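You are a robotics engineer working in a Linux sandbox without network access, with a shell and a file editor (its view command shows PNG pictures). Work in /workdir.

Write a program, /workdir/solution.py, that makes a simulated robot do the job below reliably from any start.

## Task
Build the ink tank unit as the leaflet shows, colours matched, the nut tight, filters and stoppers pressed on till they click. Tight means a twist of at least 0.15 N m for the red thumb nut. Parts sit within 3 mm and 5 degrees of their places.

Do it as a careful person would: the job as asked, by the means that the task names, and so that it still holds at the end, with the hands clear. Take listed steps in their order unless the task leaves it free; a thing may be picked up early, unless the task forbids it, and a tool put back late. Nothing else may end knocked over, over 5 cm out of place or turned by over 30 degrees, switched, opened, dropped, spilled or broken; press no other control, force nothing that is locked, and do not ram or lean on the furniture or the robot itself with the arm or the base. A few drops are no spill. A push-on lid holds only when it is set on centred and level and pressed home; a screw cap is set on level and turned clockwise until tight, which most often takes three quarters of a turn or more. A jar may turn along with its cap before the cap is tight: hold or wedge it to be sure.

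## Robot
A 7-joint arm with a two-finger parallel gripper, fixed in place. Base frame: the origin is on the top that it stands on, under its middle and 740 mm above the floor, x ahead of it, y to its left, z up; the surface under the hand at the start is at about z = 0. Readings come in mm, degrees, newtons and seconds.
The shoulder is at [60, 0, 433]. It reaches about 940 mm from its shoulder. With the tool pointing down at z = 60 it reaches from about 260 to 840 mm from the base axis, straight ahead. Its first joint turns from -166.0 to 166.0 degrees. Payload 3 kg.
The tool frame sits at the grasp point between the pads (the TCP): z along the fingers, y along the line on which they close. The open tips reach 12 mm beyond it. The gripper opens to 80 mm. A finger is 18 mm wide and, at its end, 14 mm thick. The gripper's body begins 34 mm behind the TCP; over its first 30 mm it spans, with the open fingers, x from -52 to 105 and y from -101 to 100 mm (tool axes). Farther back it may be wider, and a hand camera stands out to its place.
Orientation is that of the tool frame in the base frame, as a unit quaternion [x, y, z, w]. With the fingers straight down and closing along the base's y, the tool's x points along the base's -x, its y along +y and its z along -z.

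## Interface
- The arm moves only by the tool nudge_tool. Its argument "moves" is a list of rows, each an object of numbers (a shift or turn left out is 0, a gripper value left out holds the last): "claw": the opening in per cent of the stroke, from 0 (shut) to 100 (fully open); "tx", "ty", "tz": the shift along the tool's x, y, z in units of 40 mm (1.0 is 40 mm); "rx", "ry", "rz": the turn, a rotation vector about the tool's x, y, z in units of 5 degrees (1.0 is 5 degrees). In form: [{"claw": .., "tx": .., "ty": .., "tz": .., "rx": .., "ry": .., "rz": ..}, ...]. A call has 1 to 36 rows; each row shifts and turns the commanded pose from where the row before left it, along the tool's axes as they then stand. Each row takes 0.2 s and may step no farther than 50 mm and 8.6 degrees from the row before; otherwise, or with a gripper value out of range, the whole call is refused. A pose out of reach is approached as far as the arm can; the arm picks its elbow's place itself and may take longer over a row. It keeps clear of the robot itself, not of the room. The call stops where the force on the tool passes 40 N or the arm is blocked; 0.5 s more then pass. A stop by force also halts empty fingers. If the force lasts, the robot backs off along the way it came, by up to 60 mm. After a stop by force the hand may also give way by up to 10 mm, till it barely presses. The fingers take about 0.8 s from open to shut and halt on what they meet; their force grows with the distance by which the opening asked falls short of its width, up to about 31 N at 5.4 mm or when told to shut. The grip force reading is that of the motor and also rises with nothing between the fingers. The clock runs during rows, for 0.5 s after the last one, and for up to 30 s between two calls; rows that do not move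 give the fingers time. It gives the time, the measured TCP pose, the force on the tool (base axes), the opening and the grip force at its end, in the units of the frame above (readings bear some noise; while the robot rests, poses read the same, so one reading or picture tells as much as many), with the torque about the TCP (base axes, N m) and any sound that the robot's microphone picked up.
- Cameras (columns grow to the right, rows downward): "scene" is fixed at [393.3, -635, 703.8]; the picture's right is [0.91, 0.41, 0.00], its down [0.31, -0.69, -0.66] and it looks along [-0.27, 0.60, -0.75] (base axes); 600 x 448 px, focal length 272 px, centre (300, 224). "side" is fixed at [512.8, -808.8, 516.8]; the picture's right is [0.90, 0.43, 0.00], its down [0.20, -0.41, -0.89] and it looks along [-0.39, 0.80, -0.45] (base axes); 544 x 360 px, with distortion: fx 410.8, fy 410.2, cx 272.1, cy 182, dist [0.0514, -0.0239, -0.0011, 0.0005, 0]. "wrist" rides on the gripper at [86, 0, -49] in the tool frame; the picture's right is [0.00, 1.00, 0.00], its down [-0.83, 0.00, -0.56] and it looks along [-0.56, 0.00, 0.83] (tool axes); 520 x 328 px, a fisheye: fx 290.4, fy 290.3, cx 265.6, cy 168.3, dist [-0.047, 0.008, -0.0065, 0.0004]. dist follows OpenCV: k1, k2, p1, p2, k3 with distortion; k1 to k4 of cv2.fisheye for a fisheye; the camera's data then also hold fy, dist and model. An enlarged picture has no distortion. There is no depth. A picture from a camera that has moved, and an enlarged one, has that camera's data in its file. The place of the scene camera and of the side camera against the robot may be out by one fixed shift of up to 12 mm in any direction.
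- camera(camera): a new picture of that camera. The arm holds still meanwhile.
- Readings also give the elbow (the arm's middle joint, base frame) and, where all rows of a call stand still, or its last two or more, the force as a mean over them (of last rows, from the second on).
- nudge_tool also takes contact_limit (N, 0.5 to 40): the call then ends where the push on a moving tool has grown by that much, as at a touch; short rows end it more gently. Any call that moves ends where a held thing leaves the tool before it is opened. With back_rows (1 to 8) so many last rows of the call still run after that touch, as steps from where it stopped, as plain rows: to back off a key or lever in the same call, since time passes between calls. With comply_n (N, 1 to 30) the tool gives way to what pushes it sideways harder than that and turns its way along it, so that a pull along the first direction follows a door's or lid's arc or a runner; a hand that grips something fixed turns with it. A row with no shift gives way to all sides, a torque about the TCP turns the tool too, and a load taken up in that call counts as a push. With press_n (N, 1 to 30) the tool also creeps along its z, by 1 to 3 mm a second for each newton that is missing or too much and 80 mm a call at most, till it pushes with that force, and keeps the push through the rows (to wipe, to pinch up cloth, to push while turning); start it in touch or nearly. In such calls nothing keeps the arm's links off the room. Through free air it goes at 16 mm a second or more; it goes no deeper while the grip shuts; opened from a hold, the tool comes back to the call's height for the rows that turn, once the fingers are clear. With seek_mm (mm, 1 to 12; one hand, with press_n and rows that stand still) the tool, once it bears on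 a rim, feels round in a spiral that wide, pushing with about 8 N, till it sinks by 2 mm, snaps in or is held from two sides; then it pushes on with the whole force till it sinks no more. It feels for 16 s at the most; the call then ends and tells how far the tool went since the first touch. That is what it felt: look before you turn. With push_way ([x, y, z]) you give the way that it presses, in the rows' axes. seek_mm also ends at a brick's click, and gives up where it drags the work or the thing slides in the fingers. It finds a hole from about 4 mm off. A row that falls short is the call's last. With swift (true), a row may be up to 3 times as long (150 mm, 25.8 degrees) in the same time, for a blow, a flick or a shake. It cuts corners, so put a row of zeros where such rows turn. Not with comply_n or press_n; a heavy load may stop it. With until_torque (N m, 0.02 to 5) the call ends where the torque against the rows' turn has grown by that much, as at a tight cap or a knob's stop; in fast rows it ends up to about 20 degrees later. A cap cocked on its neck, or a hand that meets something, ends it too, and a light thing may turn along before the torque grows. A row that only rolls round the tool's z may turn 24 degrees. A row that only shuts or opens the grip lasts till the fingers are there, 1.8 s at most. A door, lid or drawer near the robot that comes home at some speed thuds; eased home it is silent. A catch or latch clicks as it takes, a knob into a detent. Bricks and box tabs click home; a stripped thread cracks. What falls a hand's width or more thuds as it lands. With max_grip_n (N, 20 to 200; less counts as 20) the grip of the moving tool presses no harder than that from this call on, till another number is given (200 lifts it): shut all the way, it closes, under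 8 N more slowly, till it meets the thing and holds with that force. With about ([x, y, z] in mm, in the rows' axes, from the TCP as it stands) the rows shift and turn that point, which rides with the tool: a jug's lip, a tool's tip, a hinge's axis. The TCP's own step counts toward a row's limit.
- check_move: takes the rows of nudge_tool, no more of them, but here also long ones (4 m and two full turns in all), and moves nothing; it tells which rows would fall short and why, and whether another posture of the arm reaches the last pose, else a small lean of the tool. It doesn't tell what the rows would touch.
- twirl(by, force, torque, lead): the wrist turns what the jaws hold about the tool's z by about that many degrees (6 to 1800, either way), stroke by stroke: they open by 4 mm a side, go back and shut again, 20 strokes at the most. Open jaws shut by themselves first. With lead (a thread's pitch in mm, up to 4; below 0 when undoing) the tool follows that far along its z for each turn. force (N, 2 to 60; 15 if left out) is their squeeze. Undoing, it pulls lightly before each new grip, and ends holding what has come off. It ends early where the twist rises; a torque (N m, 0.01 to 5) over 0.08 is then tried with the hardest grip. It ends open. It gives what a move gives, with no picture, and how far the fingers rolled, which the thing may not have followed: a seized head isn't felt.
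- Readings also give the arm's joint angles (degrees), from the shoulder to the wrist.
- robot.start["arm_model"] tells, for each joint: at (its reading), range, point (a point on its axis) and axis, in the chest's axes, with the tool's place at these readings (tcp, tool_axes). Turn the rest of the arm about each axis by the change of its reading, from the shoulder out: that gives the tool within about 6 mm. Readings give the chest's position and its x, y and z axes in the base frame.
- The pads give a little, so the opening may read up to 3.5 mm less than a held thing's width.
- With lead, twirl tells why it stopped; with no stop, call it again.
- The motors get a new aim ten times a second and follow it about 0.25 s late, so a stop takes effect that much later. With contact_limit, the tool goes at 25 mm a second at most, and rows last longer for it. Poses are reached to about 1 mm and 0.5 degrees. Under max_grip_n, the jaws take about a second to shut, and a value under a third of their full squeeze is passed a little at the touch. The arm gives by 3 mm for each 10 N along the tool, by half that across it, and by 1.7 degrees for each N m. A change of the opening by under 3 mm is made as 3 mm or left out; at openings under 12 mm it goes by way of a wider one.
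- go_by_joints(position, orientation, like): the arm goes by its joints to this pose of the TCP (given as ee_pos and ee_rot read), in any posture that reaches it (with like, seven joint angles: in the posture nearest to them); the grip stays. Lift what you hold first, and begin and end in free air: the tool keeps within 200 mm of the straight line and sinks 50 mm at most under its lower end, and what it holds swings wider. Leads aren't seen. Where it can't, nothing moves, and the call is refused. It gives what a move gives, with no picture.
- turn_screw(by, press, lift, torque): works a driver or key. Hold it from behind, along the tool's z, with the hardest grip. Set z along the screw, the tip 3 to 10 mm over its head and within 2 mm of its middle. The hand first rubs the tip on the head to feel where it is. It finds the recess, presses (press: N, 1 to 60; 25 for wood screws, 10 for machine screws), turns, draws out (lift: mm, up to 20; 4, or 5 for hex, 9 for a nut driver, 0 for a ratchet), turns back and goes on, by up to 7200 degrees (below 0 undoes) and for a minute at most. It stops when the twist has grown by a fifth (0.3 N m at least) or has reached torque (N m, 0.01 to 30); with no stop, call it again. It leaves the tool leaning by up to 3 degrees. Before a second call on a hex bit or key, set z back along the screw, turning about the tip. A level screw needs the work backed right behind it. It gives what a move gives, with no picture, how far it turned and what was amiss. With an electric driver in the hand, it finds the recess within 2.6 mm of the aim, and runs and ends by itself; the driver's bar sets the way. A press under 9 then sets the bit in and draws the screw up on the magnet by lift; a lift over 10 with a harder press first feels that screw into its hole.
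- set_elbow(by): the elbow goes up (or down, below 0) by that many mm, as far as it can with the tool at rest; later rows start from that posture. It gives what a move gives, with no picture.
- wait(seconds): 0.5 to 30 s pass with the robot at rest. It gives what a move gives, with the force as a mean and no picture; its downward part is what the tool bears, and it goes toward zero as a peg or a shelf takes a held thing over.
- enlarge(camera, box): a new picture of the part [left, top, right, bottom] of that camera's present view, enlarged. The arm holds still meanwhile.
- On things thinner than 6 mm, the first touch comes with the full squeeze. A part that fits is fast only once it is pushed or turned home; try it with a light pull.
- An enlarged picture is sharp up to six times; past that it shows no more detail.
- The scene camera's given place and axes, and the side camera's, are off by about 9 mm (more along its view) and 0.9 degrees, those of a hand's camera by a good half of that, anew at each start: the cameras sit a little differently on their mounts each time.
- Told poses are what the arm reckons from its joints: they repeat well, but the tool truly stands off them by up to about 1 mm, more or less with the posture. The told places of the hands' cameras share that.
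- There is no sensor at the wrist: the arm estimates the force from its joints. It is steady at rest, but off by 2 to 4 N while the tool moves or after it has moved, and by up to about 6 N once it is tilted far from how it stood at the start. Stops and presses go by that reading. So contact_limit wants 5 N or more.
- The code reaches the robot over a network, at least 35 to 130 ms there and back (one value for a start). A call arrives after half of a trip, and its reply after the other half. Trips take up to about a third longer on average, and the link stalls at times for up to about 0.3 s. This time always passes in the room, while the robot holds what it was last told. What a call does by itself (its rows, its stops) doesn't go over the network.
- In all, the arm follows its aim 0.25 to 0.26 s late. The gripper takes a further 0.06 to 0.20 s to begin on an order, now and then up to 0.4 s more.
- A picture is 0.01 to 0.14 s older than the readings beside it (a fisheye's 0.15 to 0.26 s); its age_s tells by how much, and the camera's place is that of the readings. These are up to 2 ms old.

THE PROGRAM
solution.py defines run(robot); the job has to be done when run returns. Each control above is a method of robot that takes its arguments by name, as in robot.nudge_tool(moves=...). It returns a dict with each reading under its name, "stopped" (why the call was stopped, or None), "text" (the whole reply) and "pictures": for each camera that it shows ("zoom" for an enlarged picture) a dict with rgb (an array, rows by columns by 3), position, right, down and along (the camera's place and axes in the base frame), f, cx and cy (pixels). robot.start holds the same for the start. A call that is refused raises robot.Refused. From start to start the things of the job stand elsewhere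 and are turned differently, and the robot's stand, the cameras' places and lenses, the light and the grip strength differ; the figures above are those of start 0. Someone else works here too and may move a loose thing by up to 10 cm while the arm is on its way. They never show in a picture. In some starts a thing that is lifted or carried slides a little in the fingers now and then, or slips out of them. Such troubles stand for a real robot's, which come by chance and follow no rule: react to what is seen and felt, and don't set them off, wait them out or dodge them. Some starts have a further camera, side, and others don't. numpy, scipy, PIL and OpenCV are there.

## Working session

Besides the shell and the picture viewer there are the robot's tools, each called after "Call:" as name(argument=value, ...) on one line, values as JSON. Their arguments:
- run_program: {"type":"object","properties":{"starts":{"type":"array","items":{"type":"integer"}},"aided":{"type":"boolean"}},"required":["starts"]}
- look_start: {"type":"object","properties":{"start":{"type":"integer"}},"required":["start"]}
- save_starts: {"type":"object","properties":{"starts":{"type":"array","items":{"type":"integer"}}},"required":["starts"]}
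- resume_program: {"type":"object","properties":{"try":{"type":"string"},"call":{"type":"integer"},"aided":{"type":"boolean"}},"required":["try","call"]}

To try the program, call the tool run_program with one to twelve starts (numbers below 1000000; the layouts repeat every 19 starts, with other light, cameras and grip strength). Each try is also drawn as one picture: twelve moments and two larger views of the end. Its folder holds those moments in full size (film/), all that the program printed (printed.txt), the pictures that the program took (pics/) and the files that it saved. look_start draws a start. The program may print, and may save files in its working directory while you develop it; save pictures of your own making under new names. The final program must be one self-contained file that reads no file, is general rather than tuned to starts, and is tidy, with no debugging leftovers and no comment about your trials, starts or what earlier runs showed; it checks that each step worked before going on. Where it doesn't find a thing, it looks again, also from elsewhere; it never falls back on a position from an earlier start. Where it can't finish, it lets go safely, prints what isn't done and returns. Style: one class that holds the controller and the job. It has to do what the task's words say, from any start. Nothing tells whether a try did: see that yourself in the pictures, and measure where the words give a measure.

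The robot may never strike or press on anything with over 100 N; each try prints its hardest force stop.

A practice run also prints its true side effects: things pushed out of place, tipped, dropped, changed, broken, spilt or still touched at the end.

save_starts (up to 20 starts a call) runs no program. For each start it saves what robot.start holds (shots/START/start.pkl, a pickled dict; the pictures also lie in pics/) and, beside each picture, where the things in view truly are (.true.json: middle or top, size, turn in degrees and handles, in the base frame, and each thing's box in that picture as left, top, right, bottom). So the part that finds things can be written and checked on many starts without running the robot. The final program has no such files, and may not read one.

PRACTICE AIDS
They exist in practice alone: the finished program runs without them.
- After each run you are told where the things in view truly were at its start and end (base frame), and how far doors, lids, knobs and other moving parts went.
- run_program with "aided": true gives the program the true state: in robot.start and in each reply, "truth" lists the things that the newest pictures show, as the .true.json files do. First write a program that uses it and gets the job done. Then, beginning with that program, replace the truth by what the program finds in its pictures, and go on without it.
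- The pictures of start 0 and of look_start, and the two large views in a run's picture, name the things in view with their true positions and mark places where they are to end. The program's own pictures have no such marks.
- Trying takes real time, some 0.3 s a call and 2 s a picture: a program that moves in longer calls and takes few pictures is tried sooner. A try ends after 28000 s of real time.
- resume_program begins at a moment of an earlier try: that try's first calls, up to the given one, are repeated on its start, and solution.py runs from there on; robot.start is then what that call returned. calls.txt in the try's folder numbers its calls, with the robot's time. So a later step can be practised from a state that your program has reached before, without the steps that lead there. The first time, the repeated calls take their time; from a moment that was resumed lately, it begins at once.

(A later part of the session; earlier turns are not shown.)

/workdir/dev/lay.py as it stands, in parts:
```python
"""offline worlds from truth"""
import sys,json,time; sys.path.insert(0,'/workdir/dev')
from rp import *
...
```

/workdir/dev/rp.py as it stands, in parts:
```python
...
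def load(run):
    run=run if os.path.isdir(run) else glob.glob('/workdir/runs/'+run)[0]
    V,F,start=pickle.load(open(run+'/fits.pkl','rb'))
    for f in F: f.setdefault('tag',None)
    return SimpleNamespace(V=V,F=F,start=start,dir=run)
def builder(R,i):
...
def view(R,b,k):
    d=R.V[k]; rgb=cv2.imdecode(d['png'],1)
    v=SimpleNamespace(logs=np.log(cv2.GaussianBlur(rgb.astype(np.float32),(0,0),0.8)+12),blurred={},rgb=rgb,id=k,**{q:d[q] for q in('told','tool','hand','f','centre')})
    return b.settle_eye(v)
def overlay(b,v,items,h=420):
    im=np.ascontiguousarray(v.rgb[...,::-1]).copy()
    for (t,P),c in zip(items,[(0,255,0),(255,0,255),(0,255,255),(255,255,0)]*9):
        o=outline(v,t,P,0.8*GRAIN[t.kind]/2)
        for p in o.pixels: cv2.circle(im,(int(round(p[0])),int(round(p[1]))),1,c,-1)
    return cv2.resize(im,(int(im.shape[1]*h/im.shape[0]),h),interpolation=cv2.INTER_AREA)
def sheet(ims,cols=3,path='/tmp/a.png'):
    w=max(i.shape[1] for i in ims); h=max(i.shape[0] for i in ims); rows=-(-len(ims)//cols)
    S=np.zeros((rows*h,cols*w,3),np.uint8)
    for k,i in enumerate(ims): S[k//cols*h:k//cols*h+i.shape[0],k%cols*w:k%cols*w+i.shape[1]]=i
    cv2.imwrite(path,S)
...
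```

```bash
cd /workdir; grep -n "DROP black tank" runs/049_start105/log.txt; awk '/DROP black tank/{f=1} f' runs/049_start105/log.txt | head -50 | cut -c1-200
```

```text
252:!! DROP black tank [268.4 183.2 228. ] in holder [ 68.7   1.8 260.3]
!! DROP black tank [268.4 183.2 228. ] in holder [ 68.7   1.8 260.3]
   #432 nudge_tool {} [268.3 182.  259.8] F [ 0.8 -1.3 -1.4] gap 58.9  heard: thud 'thud'
   #433 nudge_tool {} [268.3 182.  259.7] F [ 0.9 -1.3 -1.3] gap 0.0   
!! Trouble with the black tank: the held thing left the tool.
  RECOVER
== black tank call 434 t 781 cpu 245
  sight183 examine black tank [] 0.4s
  sight184 search black tank ['0.59/1.3', '0.59/1.2', '0.59/1.2'] [273.9 112.3  25.6] axis [-0.  1.  0.]  10.8s
  sight185 search black tank ['0.68/2.3', '0.68/2.3', '0.68/2.2'] [259.6 165.1  61.3] axis [ 1.  0. -0.]  2.5s
  sight186 search black tank ['0.39/-0.1', '0.38/-0.2', '0.38/-0.2'] [261.5 150.9 101.7] axis [-0.1  1.   0. ]  2.4s
  sight187 examine black tank ['0.41/0.2', '0.39/-0.2', '0.36/-0.7'] [275.2 160.6  64.4] axis [ 0. -1.  0.]  3.0s
  sight188 examine black tank ['0.27/-2.7', '0.24/-3.4', '0.23/-3.8'] [275.1 158.7  62.3] axis [ 0. -1.  0.]  4.7s
  sight189 examine black tank ['0.32/-1.2', '0.30/-2.5', '0.16/-4.2'] [285.   96.4  24. ] axis [-1. -0.  0.]  3.0s
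  sight190 examine black tank ['0.20/-4.4', '0.18/-4.8'] [339.3 264.7  41.3] axis [-0.  0.  1.]  2.8s
  sight191 search black tank ['0.63/1.3', '0.63/1.3', '0.62/1.3'] [200.2 413.9  22.9] axis [-1.  0.  0.]  10.4s
  sight192 search black tank ['0.61/2.3', '0.56/1.8', '0.49/0.9'] [258.1 159.5 105.3] axis [-0. -0.  1.]  2.7s
  sight193 search black tank ['0.44/0.3', '0.43/0.3', '0.43/0.2'] [268.2 145.  119.1] axis [-0.1  1.  -0. ]  2.6s
  sight194 examine black tank ['0.33/-1.0', '0.33/-1.1', '0.33/-1.1'] [272.2 155.7  90. ] axis [ 0.1 -1.  -0.1]  2.9s
  sight195 examine black tank ['0.37/-0.4', '0.37/-0.5', '0.37/-0.5'] [218.  417.1  21.5] axis [-1. -0.  0.]  2.7s
  sight196 examine black tank ['0.17/-5.2', '0.17/-5.3', '0.16/-5.7'] [193.1 417.   22.6] axis [1. 0. 0.]  4.5s
  sight197 examine black tank ['0.29/-2.1', '0.25/-2.7', '0.25/-2.7'] [282.  171.2  59.9] axis [1.  0.2 0. ]  3.4s
  sight198 search black tank ['0.49/0.9', '0.48/0.8', '0.48/0.8'] [-463.4 -300.5   27.3] axis [ 1.  -0.3 -0. ]  61.4s
  sight199 search black tank ['0.35/-0.6', '0.30/-1.1', '0.38/-1.2'] [310.7 181.2  63. ] axis [-0. -1. -0.]  7.2s
  sight200 search black tank ['0.29/-0.9', '0.27/-1.1', '0.27/-1.1'] [331.1 148.6 110.4] axis [-0. -1.  0.]  6.0s
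  sight201 examine black tank ['0.32/-1.5', '0.31/-1.7', '0.31/-1.7'] [-439.4 -309.3   28. ] axis [1. 0. 0.]  3.5s
  sight202 examine black tank ['0.35/-0.5', '0.34/-0.7', '0.33/-0.8'] [141.4 145.9  34.7] axis [-0.  1.  0.]  1.6s
  sight203 examine black tank ['0.39/-0.1', '0.38/-0.2', '0.38/-0.3'] [138.9 141.7  21. ] axis [-0. -1. -0.]  2.3s
  sight204 examine black tank ['0.29/-2.1', '0.26/-2.6', '0.26/-2.6'] [-461.2 -329.8   24.6] axis [ 1.  0. -0.]  3.4s
  sight205 search black tank ['0.50/1.0', '0.46/0.5', '0.47/0.5'] [268.9 373.7  34. ] axis [-1. -0.  0.]  60.2s
  sight206 search black tank ['0.43/0.3', '0.41/0.1', '0.34/-0.7'] [275.9 147.1  53. ] axis [ 0.  1. -0.]  8.4s
  sight207 search black tank ['0.43/0.4', '0.42/0.3', '0.40/-0.0'] [295.9 148.3 127.5] axis [-0.  0.  1.]  6.9s
  sight208 examine black tank ['0.20/-2.9', '0.06/-7.1'] [274.1 390.7  24. ] axis [ 0. -1.  0.]  2.4s
  sight209 examine black tank ['0.26/-2.6', '0.26/-2.6', '0.25/-2.8'] [396.5 639.7  21.6] axis [ 1. -0.  0.]  3.6s
  sight210 examine black tank ['0.21/-3.2', '0.19/-3.5', '0.17/-3.8'] [630.8 -16.1  21. ] axis [ 0.  1. -0.]  2.8s
  sight211 search black tank ['0.44/0.4', '0.43/0.4', '0.43/0.3'] [-302.5  253.9   37.1] axis [-0. -0.  1.]  61.4s
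  sight212 search black tank ['0.32/-0.8', '0.29/-1.1', '0.38/-1.2'] [331.2 299.6  51.4] axis [-0.  1. -0.]  9.4s
  sight213 search black tank ['0.30/-1.4', '0.27/-1.9', '0.27/-1.9'] [295.  134.1  96. ] axis [-0.1  1.  -0. ]  8.3s
  sight214 examine black tank ['0.29/-2.4', '0.23/-2.7', '0.21/-4.1'] [-302.9  236.4   39.3] axis [-0.  0.  1.]  3.4s
  sight215 examine black tank ['0.32/-1.5', '0.31/-1.7', '0.30/-1.7'] [428.3 644.2  12.2] axis [ 1.  0. -0.]  2.9s
  sight216 examine black tank ['0.34/-1.4', '0.29/-1.8', '0.28/-1.9'] [311.5 280.7  52.8] axis [0. 0. 1.]  3.3s
!! Trouble with the black tank: I don't find the black tank.
  RECOVER
== black tank call 697 t 1355 cpu 574
  sight217 examine black tank [] 0.4s
  sight218 search black tank ['0.62/1.4', '0.62/1.4', '0.62/1.4'] [273.6 112.   23.5] axis [-0.  1.  0.]  9.4s
  sight219 search black tank ['0.63/1.9', '0.61/1.8', '0.61/1.7'] [259.7 165.4  60.9] axis [-1. -0. -0.]  2.3s
  sight220 search black tank ['0.40/0.0', '0.35/-0.5', '0.31/-0.8'] [265.  149.2 117.1] axis [-0.  1.  0.]  2.3s
  sight221 examine black tank ['0.39/-0.2', '0.38/-0.2', '0.38/-0.2'] [272.7 156.6  63.7] axis [-0. -1.  0.]  3.0s
  sight222 examine black tank ['0.30/-2.1', '0.25/-3.2', '0.24/-3.6'] [274.7 160.6  64.2] axis [ 0.  -1.   0.1]  4.8s
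  sight223 examine black tank ['0.34/-1.0', '0.17/-3.9', '0.15/-4.3'] [284.8  96.5  23.3] axis [-1. -0. -0.]  3.3s
```

```bash
cd /workdir; python3 dev/rp.py 049_start105 184 187 189 191; cp /tmp/a.png /tmp/a105.png; awk '/DROP cyan tank/{f=1} f' runs/049_start113/log.txt | head -24 | cut -c1-200
```

```text
!! DROP cyan tank [263.8 286.4 115.4] in holder [-135.8   19.8  152. ]
   #110 nudge_tool {} [265.2 285.1 151.9] F [-0.6 -0.1 -1.9] gap 0.0   
!! Trouble with the cyan tank: the held thing left the tool.
  RECOVER
== cyan tank call 113 t 218 cpu 114
  sight59 examine cyan tank ['0.15/-4.4', '0.14/-4.5', '0.09/-5.4'] [249.3 297.4  32.3] axis [ 0.9 -0.4 -0. ]  3.1s
  sight60 search cyan tank [] 0.6s
  sight61 search cyan tank ['0.28/-0.9', '0.25/-1.2', '0.26/-1.2'] [291.5 288.6  52.4] axis [-0.1 -1.   0. ]  0.6s
  sight62 search cyan tank ['0.33/-0.6', '0.32/-0.6', '0.32/-0.7'] [273.6 297.2 111.4] axis [ 1.  -0.1 -0. ]  0.6s
  sight63 search cyan tank [] 0.7s
  sight64 search cyan tank ['0.36/-0.3', '0.33/-0.5', '0.31/-0.7'] [279.1 299.2  51. ] axis [ 1. -0.  0.]  0.6s
  sight65 search cyan tank ['0.23/-1.4', '0.22/-1.5', '0.21/-1.5'] [286.6 289.4 113.7] axis [ 1. -0.  0.]  0.6s
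  sight66 search cyan tank ['0.22/-2.2', '0.22/-2.2', '0.21/-2.3'] [274.2 311.5  26.7] axis [-0.4 -0.9  0. ]  5.5s
  sight67 search cyan tank ['0.32/-0.8', '0.32/-0.8', '0.36/-1.4'] [279.5 311.4  54.6] axis [ 0.8 -0.6  0. ]  2.8s
  sight68 search cyan tank ['0.23/-2.0', '0.23/-2.0', '0.23/-2.0'] [291.6 323.5 106.7] axis [0.2 1.  0. ]  2.8s
  sight69 search cyan tank ['0.25/-2.0', '0.25/-2.0', '0.24/-2.1'] [263.4 315.3  33.4] axis [-0.1 -1.   0. ]  7.3s
  sight70 search cyan tank ['0.25/-2.0', '0.23/-2.3', '0.19/-2.6'] [307.2 292.1  65.4] axis [ 0. -0.  1.]  3.1s
  sight71 search cyan tank ['0.21/-2.5', '0.18/-2.6', '0.19/-2.6'] [291.7 208.7 120.4] axis [0. 0. 1.]  2.7s
  sight72 search cyan tank ['0.21/-2.2', '0.18/-2.5', '0.15/-2.9'] [273.8 304.5  32.4] axis [0.8 0.6 0. ]  5.7s
  sight73 search cyan tank ['0.27/-1.5', '0.26/-1.6', '0.25/-1.7'] [280.6 301.1  52.8] axis [ 1.  0. -0.]  2.9s
  sight74 search cyan tank ['0.23/-1.7', '0.22/-1.7', '0.22/-1.8'] [302.9 294.3  99.9] axis [ 1.  -0.1 -0. ]  2.4s
!! Trouble with the cyan tank: I don't find the cyan tank.
  RECOVER
== cyan tank call 218 t 408 cpu 160
```

View /tmp/a105.png

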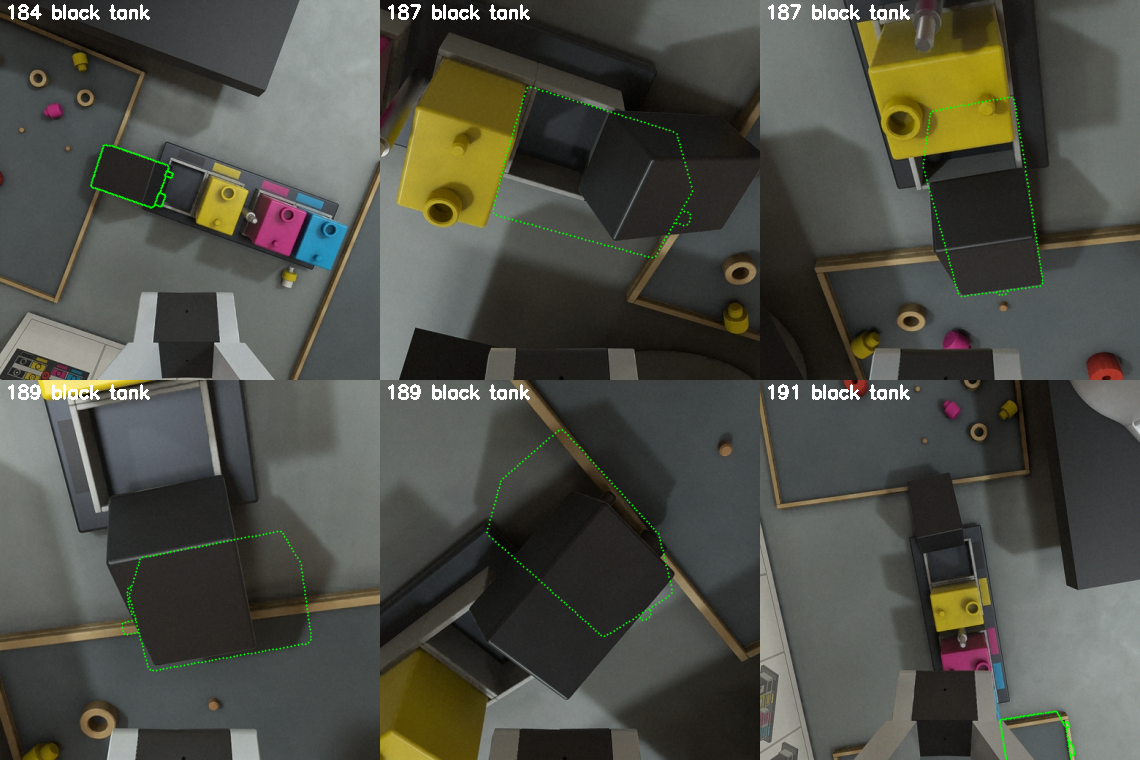

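```bash
cd /workdir; python3 dev/rp.py 049_start113 59 61 64; cp /tmp/a.png /tmp/a113.png
```

```text
(no output)
```

View /tmp/a113.png

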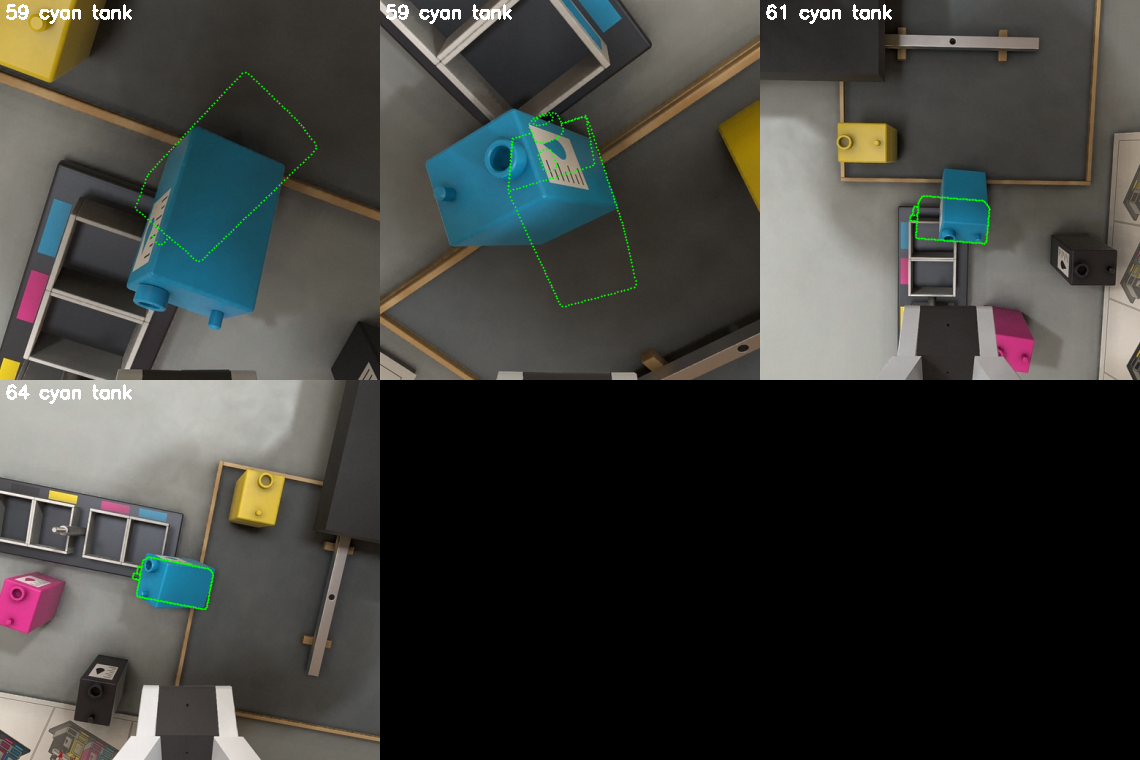

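```bash
cd /workdir; for s in 106 109 118 119; do echo "### $s"; awk '/DROP clamp bar/{f=1} f' runs/049_start$s/log.txt | head -22 | cut -c1-190; done
```

```text
### 106
!! DROP clamp bar [332.6 203.9 139.1] in holder [-54.3  62.4 143.8]
   #447 nudge_tool {} [332.4 202.4 143.5] F [-0.6 -0.2  1.3] gap 0.0   
!! Trouble with the clamp bar: the held thing left the tool.
  RECOVER
== clamp bar call 450 t 740 cpu 177
  sight201 examine clamp bar ['0.12/-4.2'] [315.6 194.   -4.5] axis [ 0. -0.  1.]  0.6s
  sight202 search clamp bar ['0.48/0.9', '0.46/0.6', '0.43/0.4'] [343.7 256.4  16.3] axis [-0.  0.  1.]  2.8s
  sight203 search clamp bar ['0.35/-0.6', '0.24/-1.8', '0.13/-3.0'] [345.2 250.9  34.8] axis [0. 0. 1.]  1.0s
  sight204 search clamp bar ['0.19/-2.0', '0.22/-2.1', '0.20/-2.3'] [270.8  62.6  93.8] axis [-0.  0.  1.]  1.0s
  sight205 examine clamp bar ['0.42/0.3', '0.45/-0.2', '0.38/-0.3'] [342.1 259.3  17.6] axis [-0.  0.  1.]  1.4s
  sight206 examine clamp bar ['0.32/-1.6', '0.35/-2.0', '0.27/-2.4'] [343.1 257.1  17.9] axis [-0. -0.  1.]  2.2s
  sight207 examine clamp bar ['0.47/1.2', '0.47/1.0', '0.46/0.0'] [311.    2.   12.9] axis [-0.  0.  1.]  1.1s
  sight208 examine clamp bar ['0.48/1.6', '0.47/1.4', '0.48/0.7'] [310.4   1.9  12. ] axis [-0. -0.  1.]  1.8s
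  sight209 examine clamp bar ['0.54/2.2', '0.57/1.7', '0.44/0.6'] [346.5 260.2   9.9] axis [ 0. -0.  1.]  1.5s
  sight210 examine clamp bar ['0.42/0.5', '0.38/-0.3', '0.38/-1.5'] [346.8 259.7   6.9] axis [ 0. -0.  1.]  2.6s
  sight211 search clamp bar ['0.51/1.3', '0.47/0.8', '0.45/0.5'] [346.5 256.3  20.2] axis [-0. -0.  1.]  3.5s
  sight212 search clamp bar ['0.46/0.7', '0.22/-2.0', '0.13/-3.0'] [317.5  17.5  34.7] axis [-0. -0.  1.]  1.0s
  sight213 search clamp bar ['0.49/1.0', '0.36/-0.5', '0.14/-2.9'] [328.   34.9 103.1] axis [ 0. -0.  1.]  1.2s
  sight214 examine clamp bar ['0.37/-0.5', '0.38/-1.3', '0.16/-3.9'] [329.6   7.1  96.4] axis [0. 0. 1.]  1.6s
  sight215 examine clamp bar ['0.27/-2.5', '0.25/-3.8', '0.12/-5.4'] [328.1   7.5 100.1] axis [-0.  0.  1.]  2.4s
  sight216 examine clamp bar ['0.46/0.9', '0.43/0.5', '0.47/0.0'] [358.1   5.2  15.3] axis [ 0. -0.  1.]  1.1s
  sight217 examine clamp bar ['0.43/0.6', '0.43/0.5', '0.44/-0.3'] [358.    5.8  15. ] axis [ 0. -0.  1.]  2.1s
### 109
!! DROP clamp bar [411.4  51.5 148.3] in holder [-94.5  61.6 154.4]
   #444 nudge_tool {} [412.4  50.9 154.1] F [ 0.3 -0.5 -0.1] gap 21.8  heard: thud 'thud'
   #445 nudge_tool {} [412.4  50.9 154.1] F [ 0.2 -0.5 -0.1] gap 0.0   
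!! Trouble with the clamp bar: the held thing left the tool.
  RECOVER
== clamp bar call 448 t 706 cpu 184
  sight214 examine clamp bar ['0.95/8.7', '0.96/7.9', '0.15/-3.8'] [410.4  55.4  12.2] axis [ 0.1 -0.   1. ]  1.0s
  fit215 examine clamp bar share 0.94 ev 8.7 moved [ 0.  0. -0.] [0. 0. 0.] 
  fit216 examine fittings tray share 0.00 ev -0.0 moved [0. 0. 0.] [-0. -0.  0.] 
  fit217 examine tank tray share 0.87 ev 9.0 moved [-0.6 -0.1 -0. ] [ 0. -0. -0.] 
  take218 None 0.1s
  take219 None 0.1s
  take220 None 0.2s
  take221 None 1.7s
  shifts [] 1.9s
!! Trouble with the clamp bar: I find no way to take the clamp bar.
  RECOVER
== clamp bar call 455 t 721 cpu 190
  sight222 examine clamp bar ['0.93/8.3', '0.95/7.6', '0.20/-2.8'] [410.4  55.1  12.5] axis [ 0.1 -0.1  1. ]  0.8s
  fit223 examine clamp bar share 0.92 ev 8.2 moved [-0.   0.1 -0. ] [ 0.  0. -0.] 
  fit224 examine fittings tray share 0.00 ev -0.0 moved [0. 0. 0.] [-0. -0.  0.] 
  fit225 examine tank tray share 0.82 ev 7.7 moved [-0.1 -0.  -0. ] [-0. -0.  0.] 
### 118
!! DROP clamp bar [369.6 286.8 152.2] in holder [-30.4  21.2 157.4]
   #287 nudge_tool {} [370.1 287.2 156.8] F [ 1.5  0.8 -0.9] gap 0.0   
!! Trouble with the clamp bar: the held thing left the tool.
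  RECOVER
== clamp bar call 290 t 464 cpu 134
  sight162 examine clamp bar ['0.12/-2.6'] [366.4 295.6  16.4] axis [0. 0. 1.]  0.4s
  sight163 search clamp bar ['0.90/5.5', '0.70/3.3', '0.79/3.2'] [347.  339.3  11.1] axis [0. 0. 1.]  3.0s
  sight164 search clamp bar ['0.74/3.8', '0.63/2.6', '0.38/-0.2'] [340.5 336.6  29.6] axis [-0.  0.  1.]  1.0s
  sight165 search clamp bar ['0.65/2.7', '0.20/-1.8', '0.16/-2.5'] [319.5 329.6  95.2] axis [-0. -0.  1.]  1.0s
  sight166 examine clamp bar ['0.94/8.5', '0.94/7.5', '0.28/-1.8'] [346.9 339.   10.3] axis [0.1 0.  1. ]  0.9s
  fit167 examine clamp bar share 0.93 ev 8.2 moved [ 0.  -0.1 -0. ] [-0.  0.  0.] 
  fit168 examine fittings tray share 0.78 ev 1.5 moved [-0.6 -0.  -0. ] [-0. -0.  0.] 
  fit169 examine tank tray share 0.90 ev 6.8 moved [-0.7 -0.9 -0. ] [ 0.  -0.  -0.1] 
  take170 None 0.1s
  take171 None 0.1s
  take172 None 0.2s
  take173 None 1.3s
  shifts [] 1.4s
!! Trouble with the clamp bar: I find no way to take the clamp bar.
  RECOVER
== clamp bar call 307 t 498 cpu 144
  sight174 examine clamp bar ['0.94/8.5', '0.94/7.5', '0.29/-1.6'] [346.9 338.9  10.4] axis [0.1 0.  1. ]  1.0s
### 119
!! DROP clamp bar [739.9 407.1  73.9] in holder [-309.9   22.7   78.3]
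   #441 nudge_tool {} [739.6 406.3  78. ] F [ 0.9  1.1 -1.3] gap 0.0   
!! Trouble with the clamp bar: the held thing left the tool.
  RECOVER
== clamp bar call 444 t 719 cpu 175
  sight217 examine clamp bar ['0.41/-0.8', '0.12/-4.3', '0.04/-5.6'] [777.5 436.4  -5.3] axis [ 0. -0.  1.]  1.2s
  sight218 examine clamp bar ['0.24/-4.1', '0.09/-6.1', '0.04/-7.1'] [761.6 433.8  15.4] axis [-0.1  0.1  1. ]  2.0s
  sight219 search clamp bar ['0.93/5.9', '0.67/3.1', '0.62/2.0'] [779.6 447.7  11.7] axis [-0. -0.  1.]  2.3s
  sight220 search clamp bar ['0.25/-1.2', '0.17/-1.9'] [544.7 306.9  38.4] axis [ 0. -0.  1.]  0.3s
  sight221 search clamp bar ['0.22/-1.2', '0.16/-2.1', '0.15/-2.2'] [545. 299.  93.] axis [0. 0. 1.]  0.3s
  sight222 examine clamp bar ['0.96/8.8', '0.96/7.9'] [780.9 447.6  11.2] axis [-0. -0.  1.]  0.7s
  fit223 examine clamp bar share 0.95 ev 8.8 moved [-0.  -0.1  0. ] [-0.  -0.   0.1] 
  fit224 examine fittings tray share 0.00 ev -0.0 moved [0. 0. 0.] [-0. -0. -0.] 
  fit225 examine tank tray share 0.93 ev 12.9 moved [ 0.9  0.1 -0.1] [-0. -0.  0.] 
  take226 None 0.1s
  take227 None 0.1s
  take228 None 0.2s
  take229 None 1.3s
  shifts [] 16.5s
!! Trouble with the clamp bar: I find no way to take the clamp bar.
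  RECOVER
== clamp bar call 463 t 774 cpu 201
```

```bash
cd /workdir; grep -n "no longer where" runs/049_start115/log.txt | head -3; n=$(grep -n "unit is no longer where" runs/049_start115/log.txt | head -1 | cut -d: -f1); sed -n "$((n-25)),$((n+22))p" runs/049_start115/log.txt | cut -c1-190
```

```text
273:!! Trouble with the clamp bar: the unit is no longer where it was.
295:!! Trouble with the clamp bar: the unit is no longer where it was.
305:!! Trouble with the clamp bar: the unit is no longer where it was.
  fit180 examine fittings tray share 0.00 ev -0.0 moved [0. 0. 0.] [ 0. -0. -0.] 
  fit181 examine tank tray share 0.84 ev 9.3 moved [ 0.4 -0.3 -0.1] [ 0.  0. -0.] 
  take182 cost 8.5 w 13 tool z [-0.17, -0.24, -0.96] at [190.6 236.5  25.1] part in hand [-0.9 -0.5  6.9] 0.1s
  fit183 close_on clamp bar share 0.83 ev 5.4 moved [-0.3 -0.  -0. ] [ 0. -0.  0.] 
   #312 nudge_tool {'contact_limit': 7.0} [190.2 236.1  24.9] F [-0.1  0.9  0.6] gap 23.0   
  lower left 0.0
   #313 nudge_tool {} [190.9 236.6  26.8] F [1.  0.1 4.5] gap 12.7   
!! DROP clamp bar [205.9 241.3 143.2] in holder [-292.8   25.2  151. ]
   #319 nudge_tool {} [206.6 241.7 149.8] F [-1.2 -0.1 -1. ] gap 21.9  heard: thud 'thud'
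   #320 nudge_tool {} [206.6 241.6 149.8] F [-1.2 -0.1 -1. ] gap 0.0   
!! Trouble with the clamp bar: the held thing left the tool.
  RECOVER
== clamp bar call 323 t 527 cpu 153
  sight184 examine clamp bar ['0.92/8.3', '0.93/7.3', '0.12/-4.4'] [196.9 245.3  14.4] axis [0. 0. 1.]  1.2s
  fit185 examine clamp bar share 0.91 ev 8.1 moved [ 0.  -0.1 -0. ] [-0.  0. -0.] 
  fit186 examine fittings tray share 0.00 ev -0.0 moved [0. 0. 0.] [ 0. -0. -0.] 
  fit187 examine tank tray share 0.83 ev 9.6 moved [-1.   0.5 -0.3] [-0.  -0.  -0.1] 
  take188 cost 4.1 w 13 tool z [-0.09, -0.22, -0.97] at [197.3 246.   20.9] part in hand [ 0.5 -0.   5.6] 0.1s
  fit189 close_on clamp bar share 0.79 ev 4.6 moved [ 0.1 -0.3 -0. ] [-0.   0.   0.1] 
   #340 nudge_tool {'contact_limit': 7.0} [196.9 245.2  20.4] F [-0.5 -0.3  0.5] gap 21.1   
  lower left 0.0
   #341 nudge_tool {} [196.9 245.2  20.5] F [-0.2 -0.2  0.4] gap 12.7   
  fit190 check_grip clamp bar share 0.84 ev 4.3 moved [-0.6 -0.  -0.9] [-0.1  0.3 -0. ] 
  fit191 sight_unit holder share 0.00 ev -0.0 moved [0. 0. 0.] [-0. -0.  0.] 
  fit192 sight_unit holder share 0.00 ev -0.0 moved [0. 0. 0.] [-0. -0.  0.] 
!! Trouble with the clamp bar: the unit is no longer where it was.
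  RECOVER
== clamp bar call 354 t 569 cpu 155
  sight193 examine holder [] 0.2s
  sight194 search holder ['0.09/-5.9', '0.03/-7.7', '0.04/-8.2'] [547. 323.  15.] axis [-0. -0.  1.]  4.7s
  sight195 search holder ['0.75/2.2', '0.07/-6.4', '0.06/-6.9'] [499.4 214.6  13.6] axis [0. 0. 1.]  5.1s
  sight196 examine holder ['0.71/4.5'] [499.3 215.8  13.7] axis [0. 0. 1.]  0.8s
  fit197 examine holder share 0.72 ev 4.7 moved [ 0.5 -0.5 -0. ] [ 0.   0.  -0.1] 
  fit198 examine fittings tray share 0.80 ev 6.8 moved [-0.4 -0.8 -0. ] [-0.  0. -0.] 
  fit199 examine tank tray share 0.96 ev 7.6 moved [ 0.1 -0.1  0. ] [ 0.  -0.   0.1] 
  fit200 check_grip clamp bar share 0.80 ev 3.9 moved [-0.1  0.  -0.1] [-0.   0.1 -0. ] 
  fit201 check_grip clamp bar share 0.80 ev 3.9 moved [-0.1  0.  -0.1] [-0.   0.1 -0. ] 
  fit202 check_grip clamp bar share 0.81 ev 4.1 moved [ 0.   0.  -0.1] [-0.   0.1 -0. ] 
  fit203 check_grip clamp bar share 0.81 ev 4.1 moved [ 0.   0.  -0.1] [-0.   0.1 -0. ] 
  fit204 check_grip clamp bar share 0.00 ev -0.0 moved [-0.  0.  0.] [ 0. -0.  0.] 
  fit205 check_grip clamp bar share 0.55 ev 1.4 moved [1.1 0.1 0.3] [-0.  -7.3 -0.4] 
  fit206 check_grip clamp bar share 0.00 ev -0.0 moved [-0.  0.  0.] [0. 0. 0.] 
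  fit207 check_grip clamp bar share 0.45 ev 0.4 moved [ 0.6 -0.1  0.2] [ -0.3 -14.4  -1. ] 
  fit208 check_grip clamp bar share 0.00 ev -0.0 moved [-0.  0.  0.] [ 0. -0.  0.] 
  fit209 check_grip clamp bar share 0.40 ev 0.0 moved [ 0.9 -0.3  0. ] [ -0.4 -29.9  -1.2] 
  fit210 sight_unit holder share 0.00 ev -0.0 moved [0. 0. 0.] [-0.  0.  0.] 
  fit211 sight_unit holder share 0.00 ev -0.0 moved [0. 0. 0.] [-0.  0.  0.] 
!! Trouble with the clamp bar: the unit is no longer where it was.
```

```bash
cd /workdir; python3 dev/rp.py 049_start115 190 191 193 196; cp /tmp/a.png /tmp/a115.png
cat > /tmp/t.py <<'E'
import sys; sys.path.insert(0,'/workdir/dev')
from rp import *
ims=[]
for run,ids in (('049_start106',(202,205)),('049_start109',(214,)),('049_start118',(166,)),('049_start119',(222,))):
    R=load(run)
    for i in ids:
        f=R.F[i]; b=builder(R,i); t=b.things[f['name']]
        for k in f['views'][:2]:
            im=overlay(b,view(R,b,k),[(t,f['pose'])],380); cv2.putText(im,'%s %d'%(run,i),(5,18),0,0.6,(255,255,255),2); ims.append(im)
sheet(ims,3,'/tmp/b.png')
E
python3 /tmp/t.py
```

```text
(no output)
```

View /tmp/a115.png

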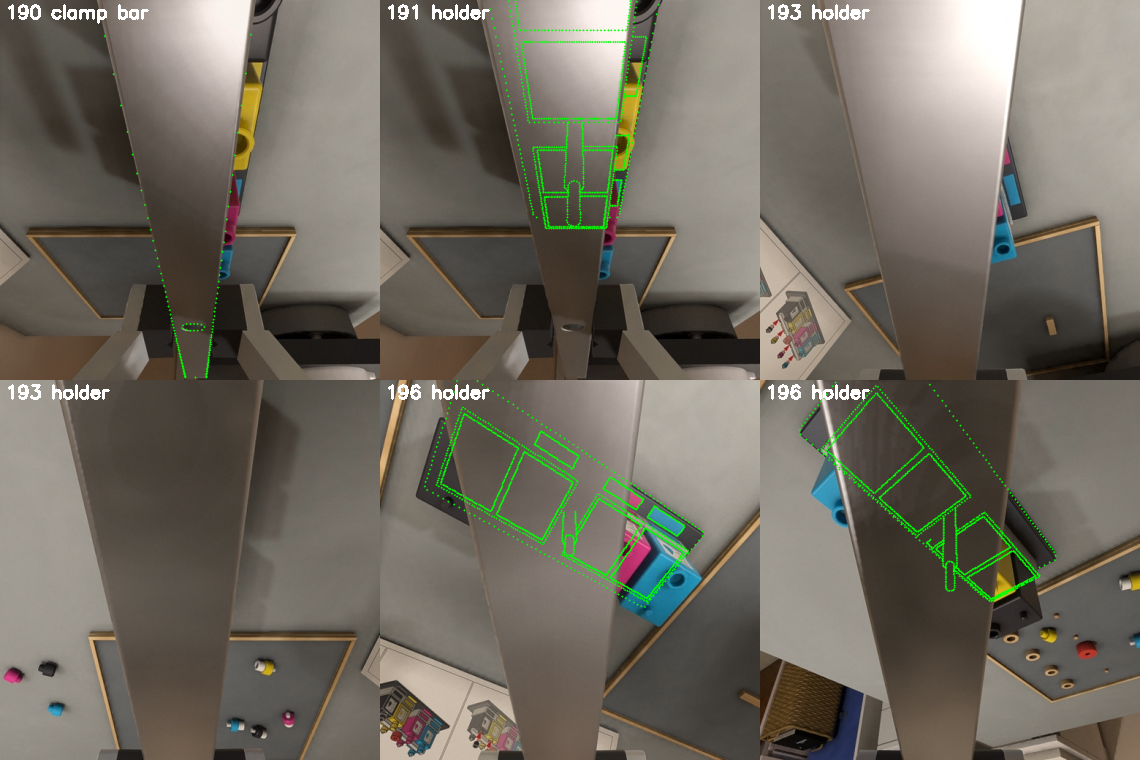

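View /tmp/b.png

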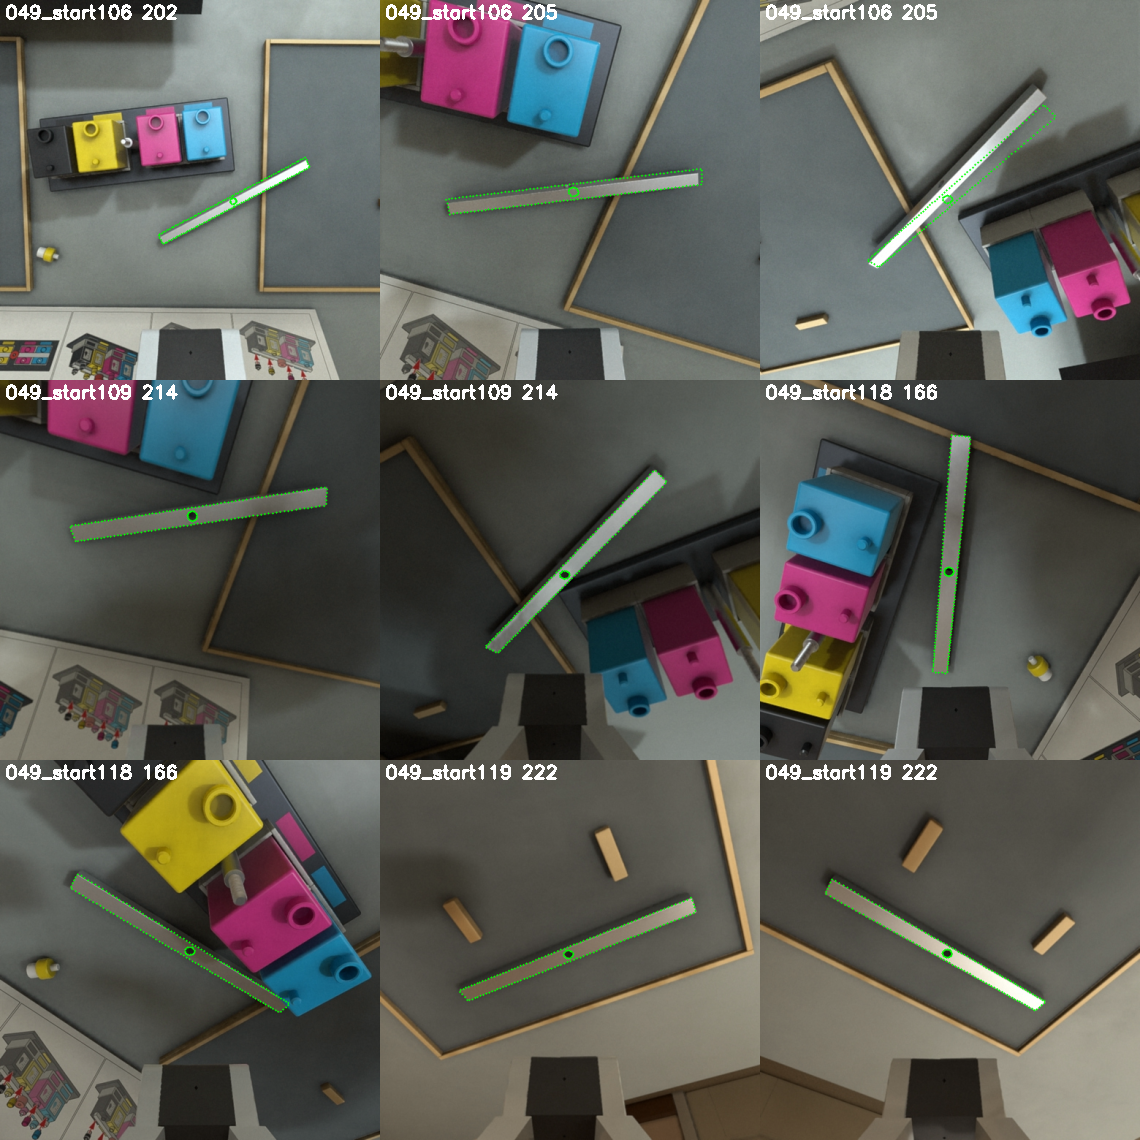

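```bash
cd /workdir; n=$(grep -n "I don't see the magenta stopper" runs/049_start109/log.txt | head -1 | cut -d: -f1); sed -n "$((n-28)),$((n+30))p" runs/049_start109/log.txt | cut -c1-230
```

```text
  fit673 check_grip magenta stopper share 0.65 ev 1.9 moved [ 0.4  0.3 -2.2] [ 2.  -3.9 -0.1] 
  fit674 check_grip magenta stopper share 0.20 ev -1.7 moved [ 0.4  0.  -0. ] [ 3.9 -8.5 -0.2] 
  fit675 check_grip magenta stopper share 0.62 ev 1.6 moved [ 1.2  0.7 -5.1] [  7.9 -16.1  -0.2] 
  fit676 check_grip magenta stopper share 0.73 ev 2.6 moved [-1.3  0.5 -0.1] [0.4 0.5 0. ] 
  fit677 check_grip magenta stopper share 0.76 ev 2.8 moved [-1.7  1.5 -0.3] [10.7  5.3  0. ] 
  fit678 check_grip magenta stopper share 0.75 ev 2.7 moved [-0.1 -1.7 -0.3] [-11.3  -5.4  -0.1] 
  fit679 check_grip magenta stopper share 0.75 ev 2.8 moved [-0.5 -1.2 -0.1] [-1.2 -0.3 -0. ] 
  fit680 sight_unit holder share 0.52 ev 2.6 moved [-0.4 -0.1  0. ] [ 0.  -0.   0.7] 
  fit681 sight_unit holder share 0.52 ev 2.6 moved [-0.4 -0.1  0. ] [ 0.  -0.   0.7] 
  fit682 sight_unit magenta tank share 0.60 ev 2.2 moved [-0.1  0.2  0.1] [-0.  -0.  -0.1] 
   #1467 nudge_tool {'contact_limit': 7.0} [409.  -44.9 113.1] F [ 2.5 -0.7  1.4] gap 14.6   
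  lower left 0.0
   #1468 nudge_tool {'contact_limit': 7.0} [408.9 -44.7 112.6] F [ 2.4  0.  -0.2] gap 14.6  stopped in row 4: the force on the tool changed by as much as was asked 
  lower left 5.3
   #1469 nudge_tool {'press_n': 28.0, 'seek_mm': 3} [411.  -45.7 109.2] F [-1.8  2.5 10.8] gap 14.6  the tool went since the first touch: [2.1, -0.8, 0.1] 
  set_on done
   #1472 nudge_tool {} [410.7 -46.  141.3] F [ 1.8 -1.3 -0.1] gap 0.0   
  fit683 sight_unit holder share 0.60 ev 5.8 moved [ 1.1 -0.  -1.1] [-0.   0.  -0.9] 
  fit684 sight_unit holder share 0.60 ev 5.8 moved [ 1.1 -0.  -1.1] [-0.   0.  -0.9] 
  fit685 sight_unit magenta tank share 0.72 ev 3.6 moved [-0.   0.4  0.1] [-0.1  0.  -0.4] 
  fit686 height_on_seat magenta stopper share 0.23 ev -1.3 moved [ 0.1 -0.1  2.7] [ 0.1 -0.   0. ] 
  fit687 height_on_seat magenta stopper share 0.23 ev -1.4 moved [ 0.1 -0.2  2.7] [-0.5 -0.2 -0. ] 
  fit688 height_on_seat magenta stopper share 0.24 ev -1.3 moved [ 0.  -0.2 -0.1] [ 0.3 -0.   0. ] 
  fit689 height_on_seat magenta stopper share 0.24 ev -1.3 moved [ 0.  -0.2 -0.1] [ 0.3 -0.   0. ] 
  fit690 height_on_seat magenta stopper share 0.20 ev -1.6 moved [-0.  -0.2 -2.3] [-0.3 -0.4 -0. ] 
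  fit691 height_on_seat magenta stopper share 0.16 ev -1.9 moved [ 0.  -0.2 -1.6] [-0.3 -0.2 -0. ] 
  fit692 height_on_seat magenta stopper share 0.10 ev -2.6 moved [ 0.1 -0.3  1.1] [0.3 0.5 0. ] 
  fit693 height_on_seat magenta stopper share 0.16 ev -2.1 moved [ 0.1 -0.1  3.7] [-1.2 -0.4 -0. ] 
!! Trouble with the magenta stopper: I don't see the magenta stopper on its seat.
  RECOVER
== magenta stopper call 1482 t 2414 cpu 652
  sight694 examine magenta stopper ['0.42/0.1', '0.39/-0.1', '0.32/-0.8'] [402.  -58.4  89.8] axis [ 0.1 -0.6 -0.8]  0.5s
  sight695 examine magenta stopper ['0.48/0.9', '0.32/-1.0', '0.29/-1.4'] [400.5 -49.   96.3] axis [0. 0. 1.]  0.8s
  sight696 search magenta stopper ['0.41/0.0', '0.39/-0.0', '0.36/-0.2'] [393.9 -64.5  13. ] axis [-0.6  0.6  0.5]  0.3s
  sight697 search magenta stopper ['0.31/-0.4', '0.30/-0.4', '0.28/-0.6'] [380.7 -55.9  43.1] axis [ 0.4 -0.5  0.8]  0.2s
  sight698 search magenta stopper ['0.39/-0.0', '0.32/-0.3', '0.32/-0.3'] [416.4 -18.4  98.1] axis [-0.7  0.6  0.5]  0.2s
  sight699 examine magenta stopper ['0.27/-1.1', '0.15/-1.8', '0.12/-1.9'] [394.3 -65.1  12.2] axis [-0.6  0.6  0.6]  0.5s
  sight700 examine magenta stopper ['0.17/-1.9', '0.14/-2.2', '0.19/-2.3'] [416.2 -19.6  92.7] axis [-0.2  0.5 -0.8]  0.5s
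  sight701 search magenta stopper ['0.43/0.1', '0.37/-0.1', '0.29/-0.3'] [394.1 -66.7  13.1] axis [ 0.8 -0.4 -0.5]  0.1s
  sight702 search magenta stopper ['0.38/-0.1', '0.29/-0.5', '0.28/-0.6'] [399.8 -76.7  43.3] axis [-0.5  0.5 -0.6]  0.2s
  sight703 search magenta stopper ['0.49/0.4', '0.40/-0.0', '0.40/-0.0'] [397.  -45.8  97.2] axis [ 0.6 -0.   0.8]  0.2s
  sight704 examine magenta stopper ['0.39/-0.1', '0.30/-1.0', '0.22/-1.8'] [398.2 -49.1  92.9] axis [-0.  0.  1.]  0.5s
  sight705 examine magenta stopper ['0.49/1.1', '0.29/-1.2', '0.23/-2.3'] [401.3 -49.   97.2] axis [0. 0. 1.]  0.8s
  sight706 examine magenta stopper ['0.29/-0.9', '0.30/-1.1', '0.30/-1.1'] [395.5 -37.9  86.9] axis [ 0.7  0.7 -0. ]  0.5s
  sight707 search magenta stopper ['0.48/0.5', '0.37/-0.1', '0.31/-0.5'] [394.5 -65.5  12.3] axis [ 0.6 -0.6  0.5]  0.9s
  sight708 search magenta stopper ['0.25/-1.2', '0.19/-1.9', '0.19/-1.9'] [395.4 -73.3  41.6] axis [-0.6  0.5  0.6]  0.8s
  sight709 search magenta stopper ['0.38/-0.2', '0.33/-0.5', '0.29/-0.9'] [401.1 -47.8 100.9] axis [0.4 0.7 0.6]  0.9s
  sight710 search magenta stopper ['0.36/-0.2', '0.26/-0.7'] [397.2 -65.6  12.6] axis [-0.4 -0.6 -0.7]  0.6s
  sight711 search magenta stopper ['0.20/-1.8', '0.17/-1.8', '0.16/-2.1'] [393.6 -75.9  38.3] axis [ 0.6 -0.2 -0.8]  0.6s
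  sight712 search magenta stopper ['0.27/-0.9', '0.26/-1.0', '0.25/-1.1'] [401.1 -48.1  96.7] axis [ 0.6 -0.8 -0. ]  0.9s
  sight713 search magenta stopper ['0.39/-0.0', '0.36/-0.2', '0.29/-0.5'] [384.4 -55.1  13.1] axis [ 0.4  0.6 -0.7]  0.8s
  sight714 search magenta stopper ['0.33/-0.5', '0.31/-0.5', '0.22/-1.2'] [393.1 -75.6  41.2] axis [-0.7  0.7  0.1]  0.6s
  sight715 search magenta stopper ['0.36/-0.3', '0.35/-0.5', '0.31/-0.8'] [402.1 -45.7 100.6] axis [-0.3 -0.9 -0.2]  0.8s
  sight716 examine magenta stopper ['0.28/-1.2', '0.16/-1.5', '0.21/-1.8'] [391.1 -69.8  10.2] axis [ 0.7 -0.7  0.1]  0.5s
!! Trouble with the magenta stopper: I don't find the magenta stopper.
  RECOVER
== magenta stopper call 1630 t 2638 cpu 670
  sight717 examine magenta stopper ['0.33/-0.6', '0.31/-0.9', '0.27/-1.2'] [394.  -44.4  89.7] axis [ 0.8 -0.4  0.4]  0.6s
  sight718 search magenta stopper ['0.33/-0.3'] [381.  -55.6  14. ] axis [-0. -0.  1.]  0.3s
```

```bash
cd /workdir; python3 dev/rp.py 049_start109 677 686 695; cp /tmp/a.png /tmp/a109.png;  n=$(grep -n "I don't see the magenta stopper" runs/049_start109/log.txt | head -1 | cut -d: -f1); sed -n "$((n-58)),$((n-28))p" runs/049_start109/log.txt | cut -c1-200
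```

```text
   #1420 nudge_tool {'contact_limit': 7.0} [ 494.8 -228.9   21.9] F [-0.5 -0.7  0.4] gap 24.4   
  lower left 0.0
   #1421 nudge_tool {} [ 494.8 -228.9   21.9] F [-0.5 -0.7  0.5] gap 14.0   
  fit656 check_grip cyan stopper share 0.86 ev 3.2 moved [ 0.7 -0.3 -0.8] [-0.3 -0.  -0. ] 
  fit657 sight_unit holder share 0.53 ev 3.0 moved [ 0.3 -0.1 -0.8] [-0.  -0.1  0.1] 
  fit658 sight_unit holder share 0.51 ev 2.5 moved [ 0.  -0.  -0.6] [ 0.  -0.1  0.1] 
  fit659 sight_unit cyan tank share 0.73 ev 3.6 moved [-0.2 -0.1  0.1] [-0.1  0.  -0.2] 
   #1433 nudge_tool {'contact_limit': 7.0} [369.1 -15.3 112.7] F [ 0.5 -1.2 -0.1] gap 14.6   
  lower left 0.0
   #1434 nudge_tool {'contact_limit': 7.0} [369.3 -15.3 109.8] F [ 1.6 -2.1  2.1] gap 14.6  stopped in row 5: the force on the tool changed by as much as was asked 
  lower left 2.4
   #1435 nudge_tool {'press_n': 28.0, 'seek_mm': 3} [370.8 -16.6 108.4] F [2.5 0.  0.7] gap 14.6  the tool went since the first touch: [1.0, -1.4, -0.9] | heard: snap | stopped in row 10: it sank and 
  set_on done
== magenta stopper call 1437 t 2337 cpu 648
  sight660 examine magenta stopper ['0.95/5.9', '0.68/3.0', '0.44/0.4'] [ 464.2 -314.5    7.7] axis [ 0.5 -0.9  0. ]  0.5s
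  fit661 examine magenta stopper share 0.93 ev 5.7 moved [-0.  -0.1 -0. ] [-0. -0. -0.] 
  fit662 examine fittings tray share 0.76 ev 2.4 moved [ 0.2 -0.1  0. ] [-0.  0.  0.] 
  fit663 examine tank tray share 0.00 ev -0.0 moved [0. 0. 0.] [-0. -0. -0.] 
  take664 cost 7.0 w 16 tool z [-0.36, 0.65, -0.67] at [ 469.2 -323.6   15.7] part in hand [ 8.9  0.  20.9] 0.3s
  fit665 close_on magenta stopper share 0.87 ev 3.6 moved [-0.2  0.7 -0. ] [-0. -0.  0.] 
   #1452 nudge_tool {'contact_limit': 7.0} [ 468.4 -323.3   15.7] F [-0.8 -2.3  0. ] gap 23.6   
  lower left 0.0
   #1453 nudge_tool {} [ 468.3 -323.2   15.7] F [ 0.1 -1.9  0. ] gap 14.0   
  fit666 check_grip magenta stopper share 0.74 ev 2.6 moved [-0.9 -0.2 -0.1] [0.  0.1 0. ] 
  fit667 check_grip magenta stopper share 0.74 ev 2.6 moved [-0.9 -0.2 -0.1] [0.  0.1 0. ] 
  fit668 check_grip magenta stopper share 0.74 ev 2.6 moved [-0.9 -0.2 -0.1] [-0.1  0.3  0. ] 
  fit669 check_grip magenta stopper share 0.74 ev 2.6 moved [-0.9 -0.2 -0.1] [-0.1  0.3  0. ] 
  fit670 check_grip magenta stopper share 0.73 ev 2.6 moved [-2.2 -1.1  0.6] [-4.4  8.8  0. ] 
  fit671 check_grip magenta stopper share 0.62 ev 1.8 moved [ 1.   0.6 -0.9] [ 2.6 -5.2 -0. ] 
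  fit672 check_grip magenta stopper share 0.77 ev 3.0 moved [-4.2 -2.   1.1] [-9.2 19.1  0.1] 
  fit673 check_grip magenta stopper share 0.65 ev 1.9 moved [ 0.4  0.3 -2.2] [ 2.  -3.9 -0.1] 
```

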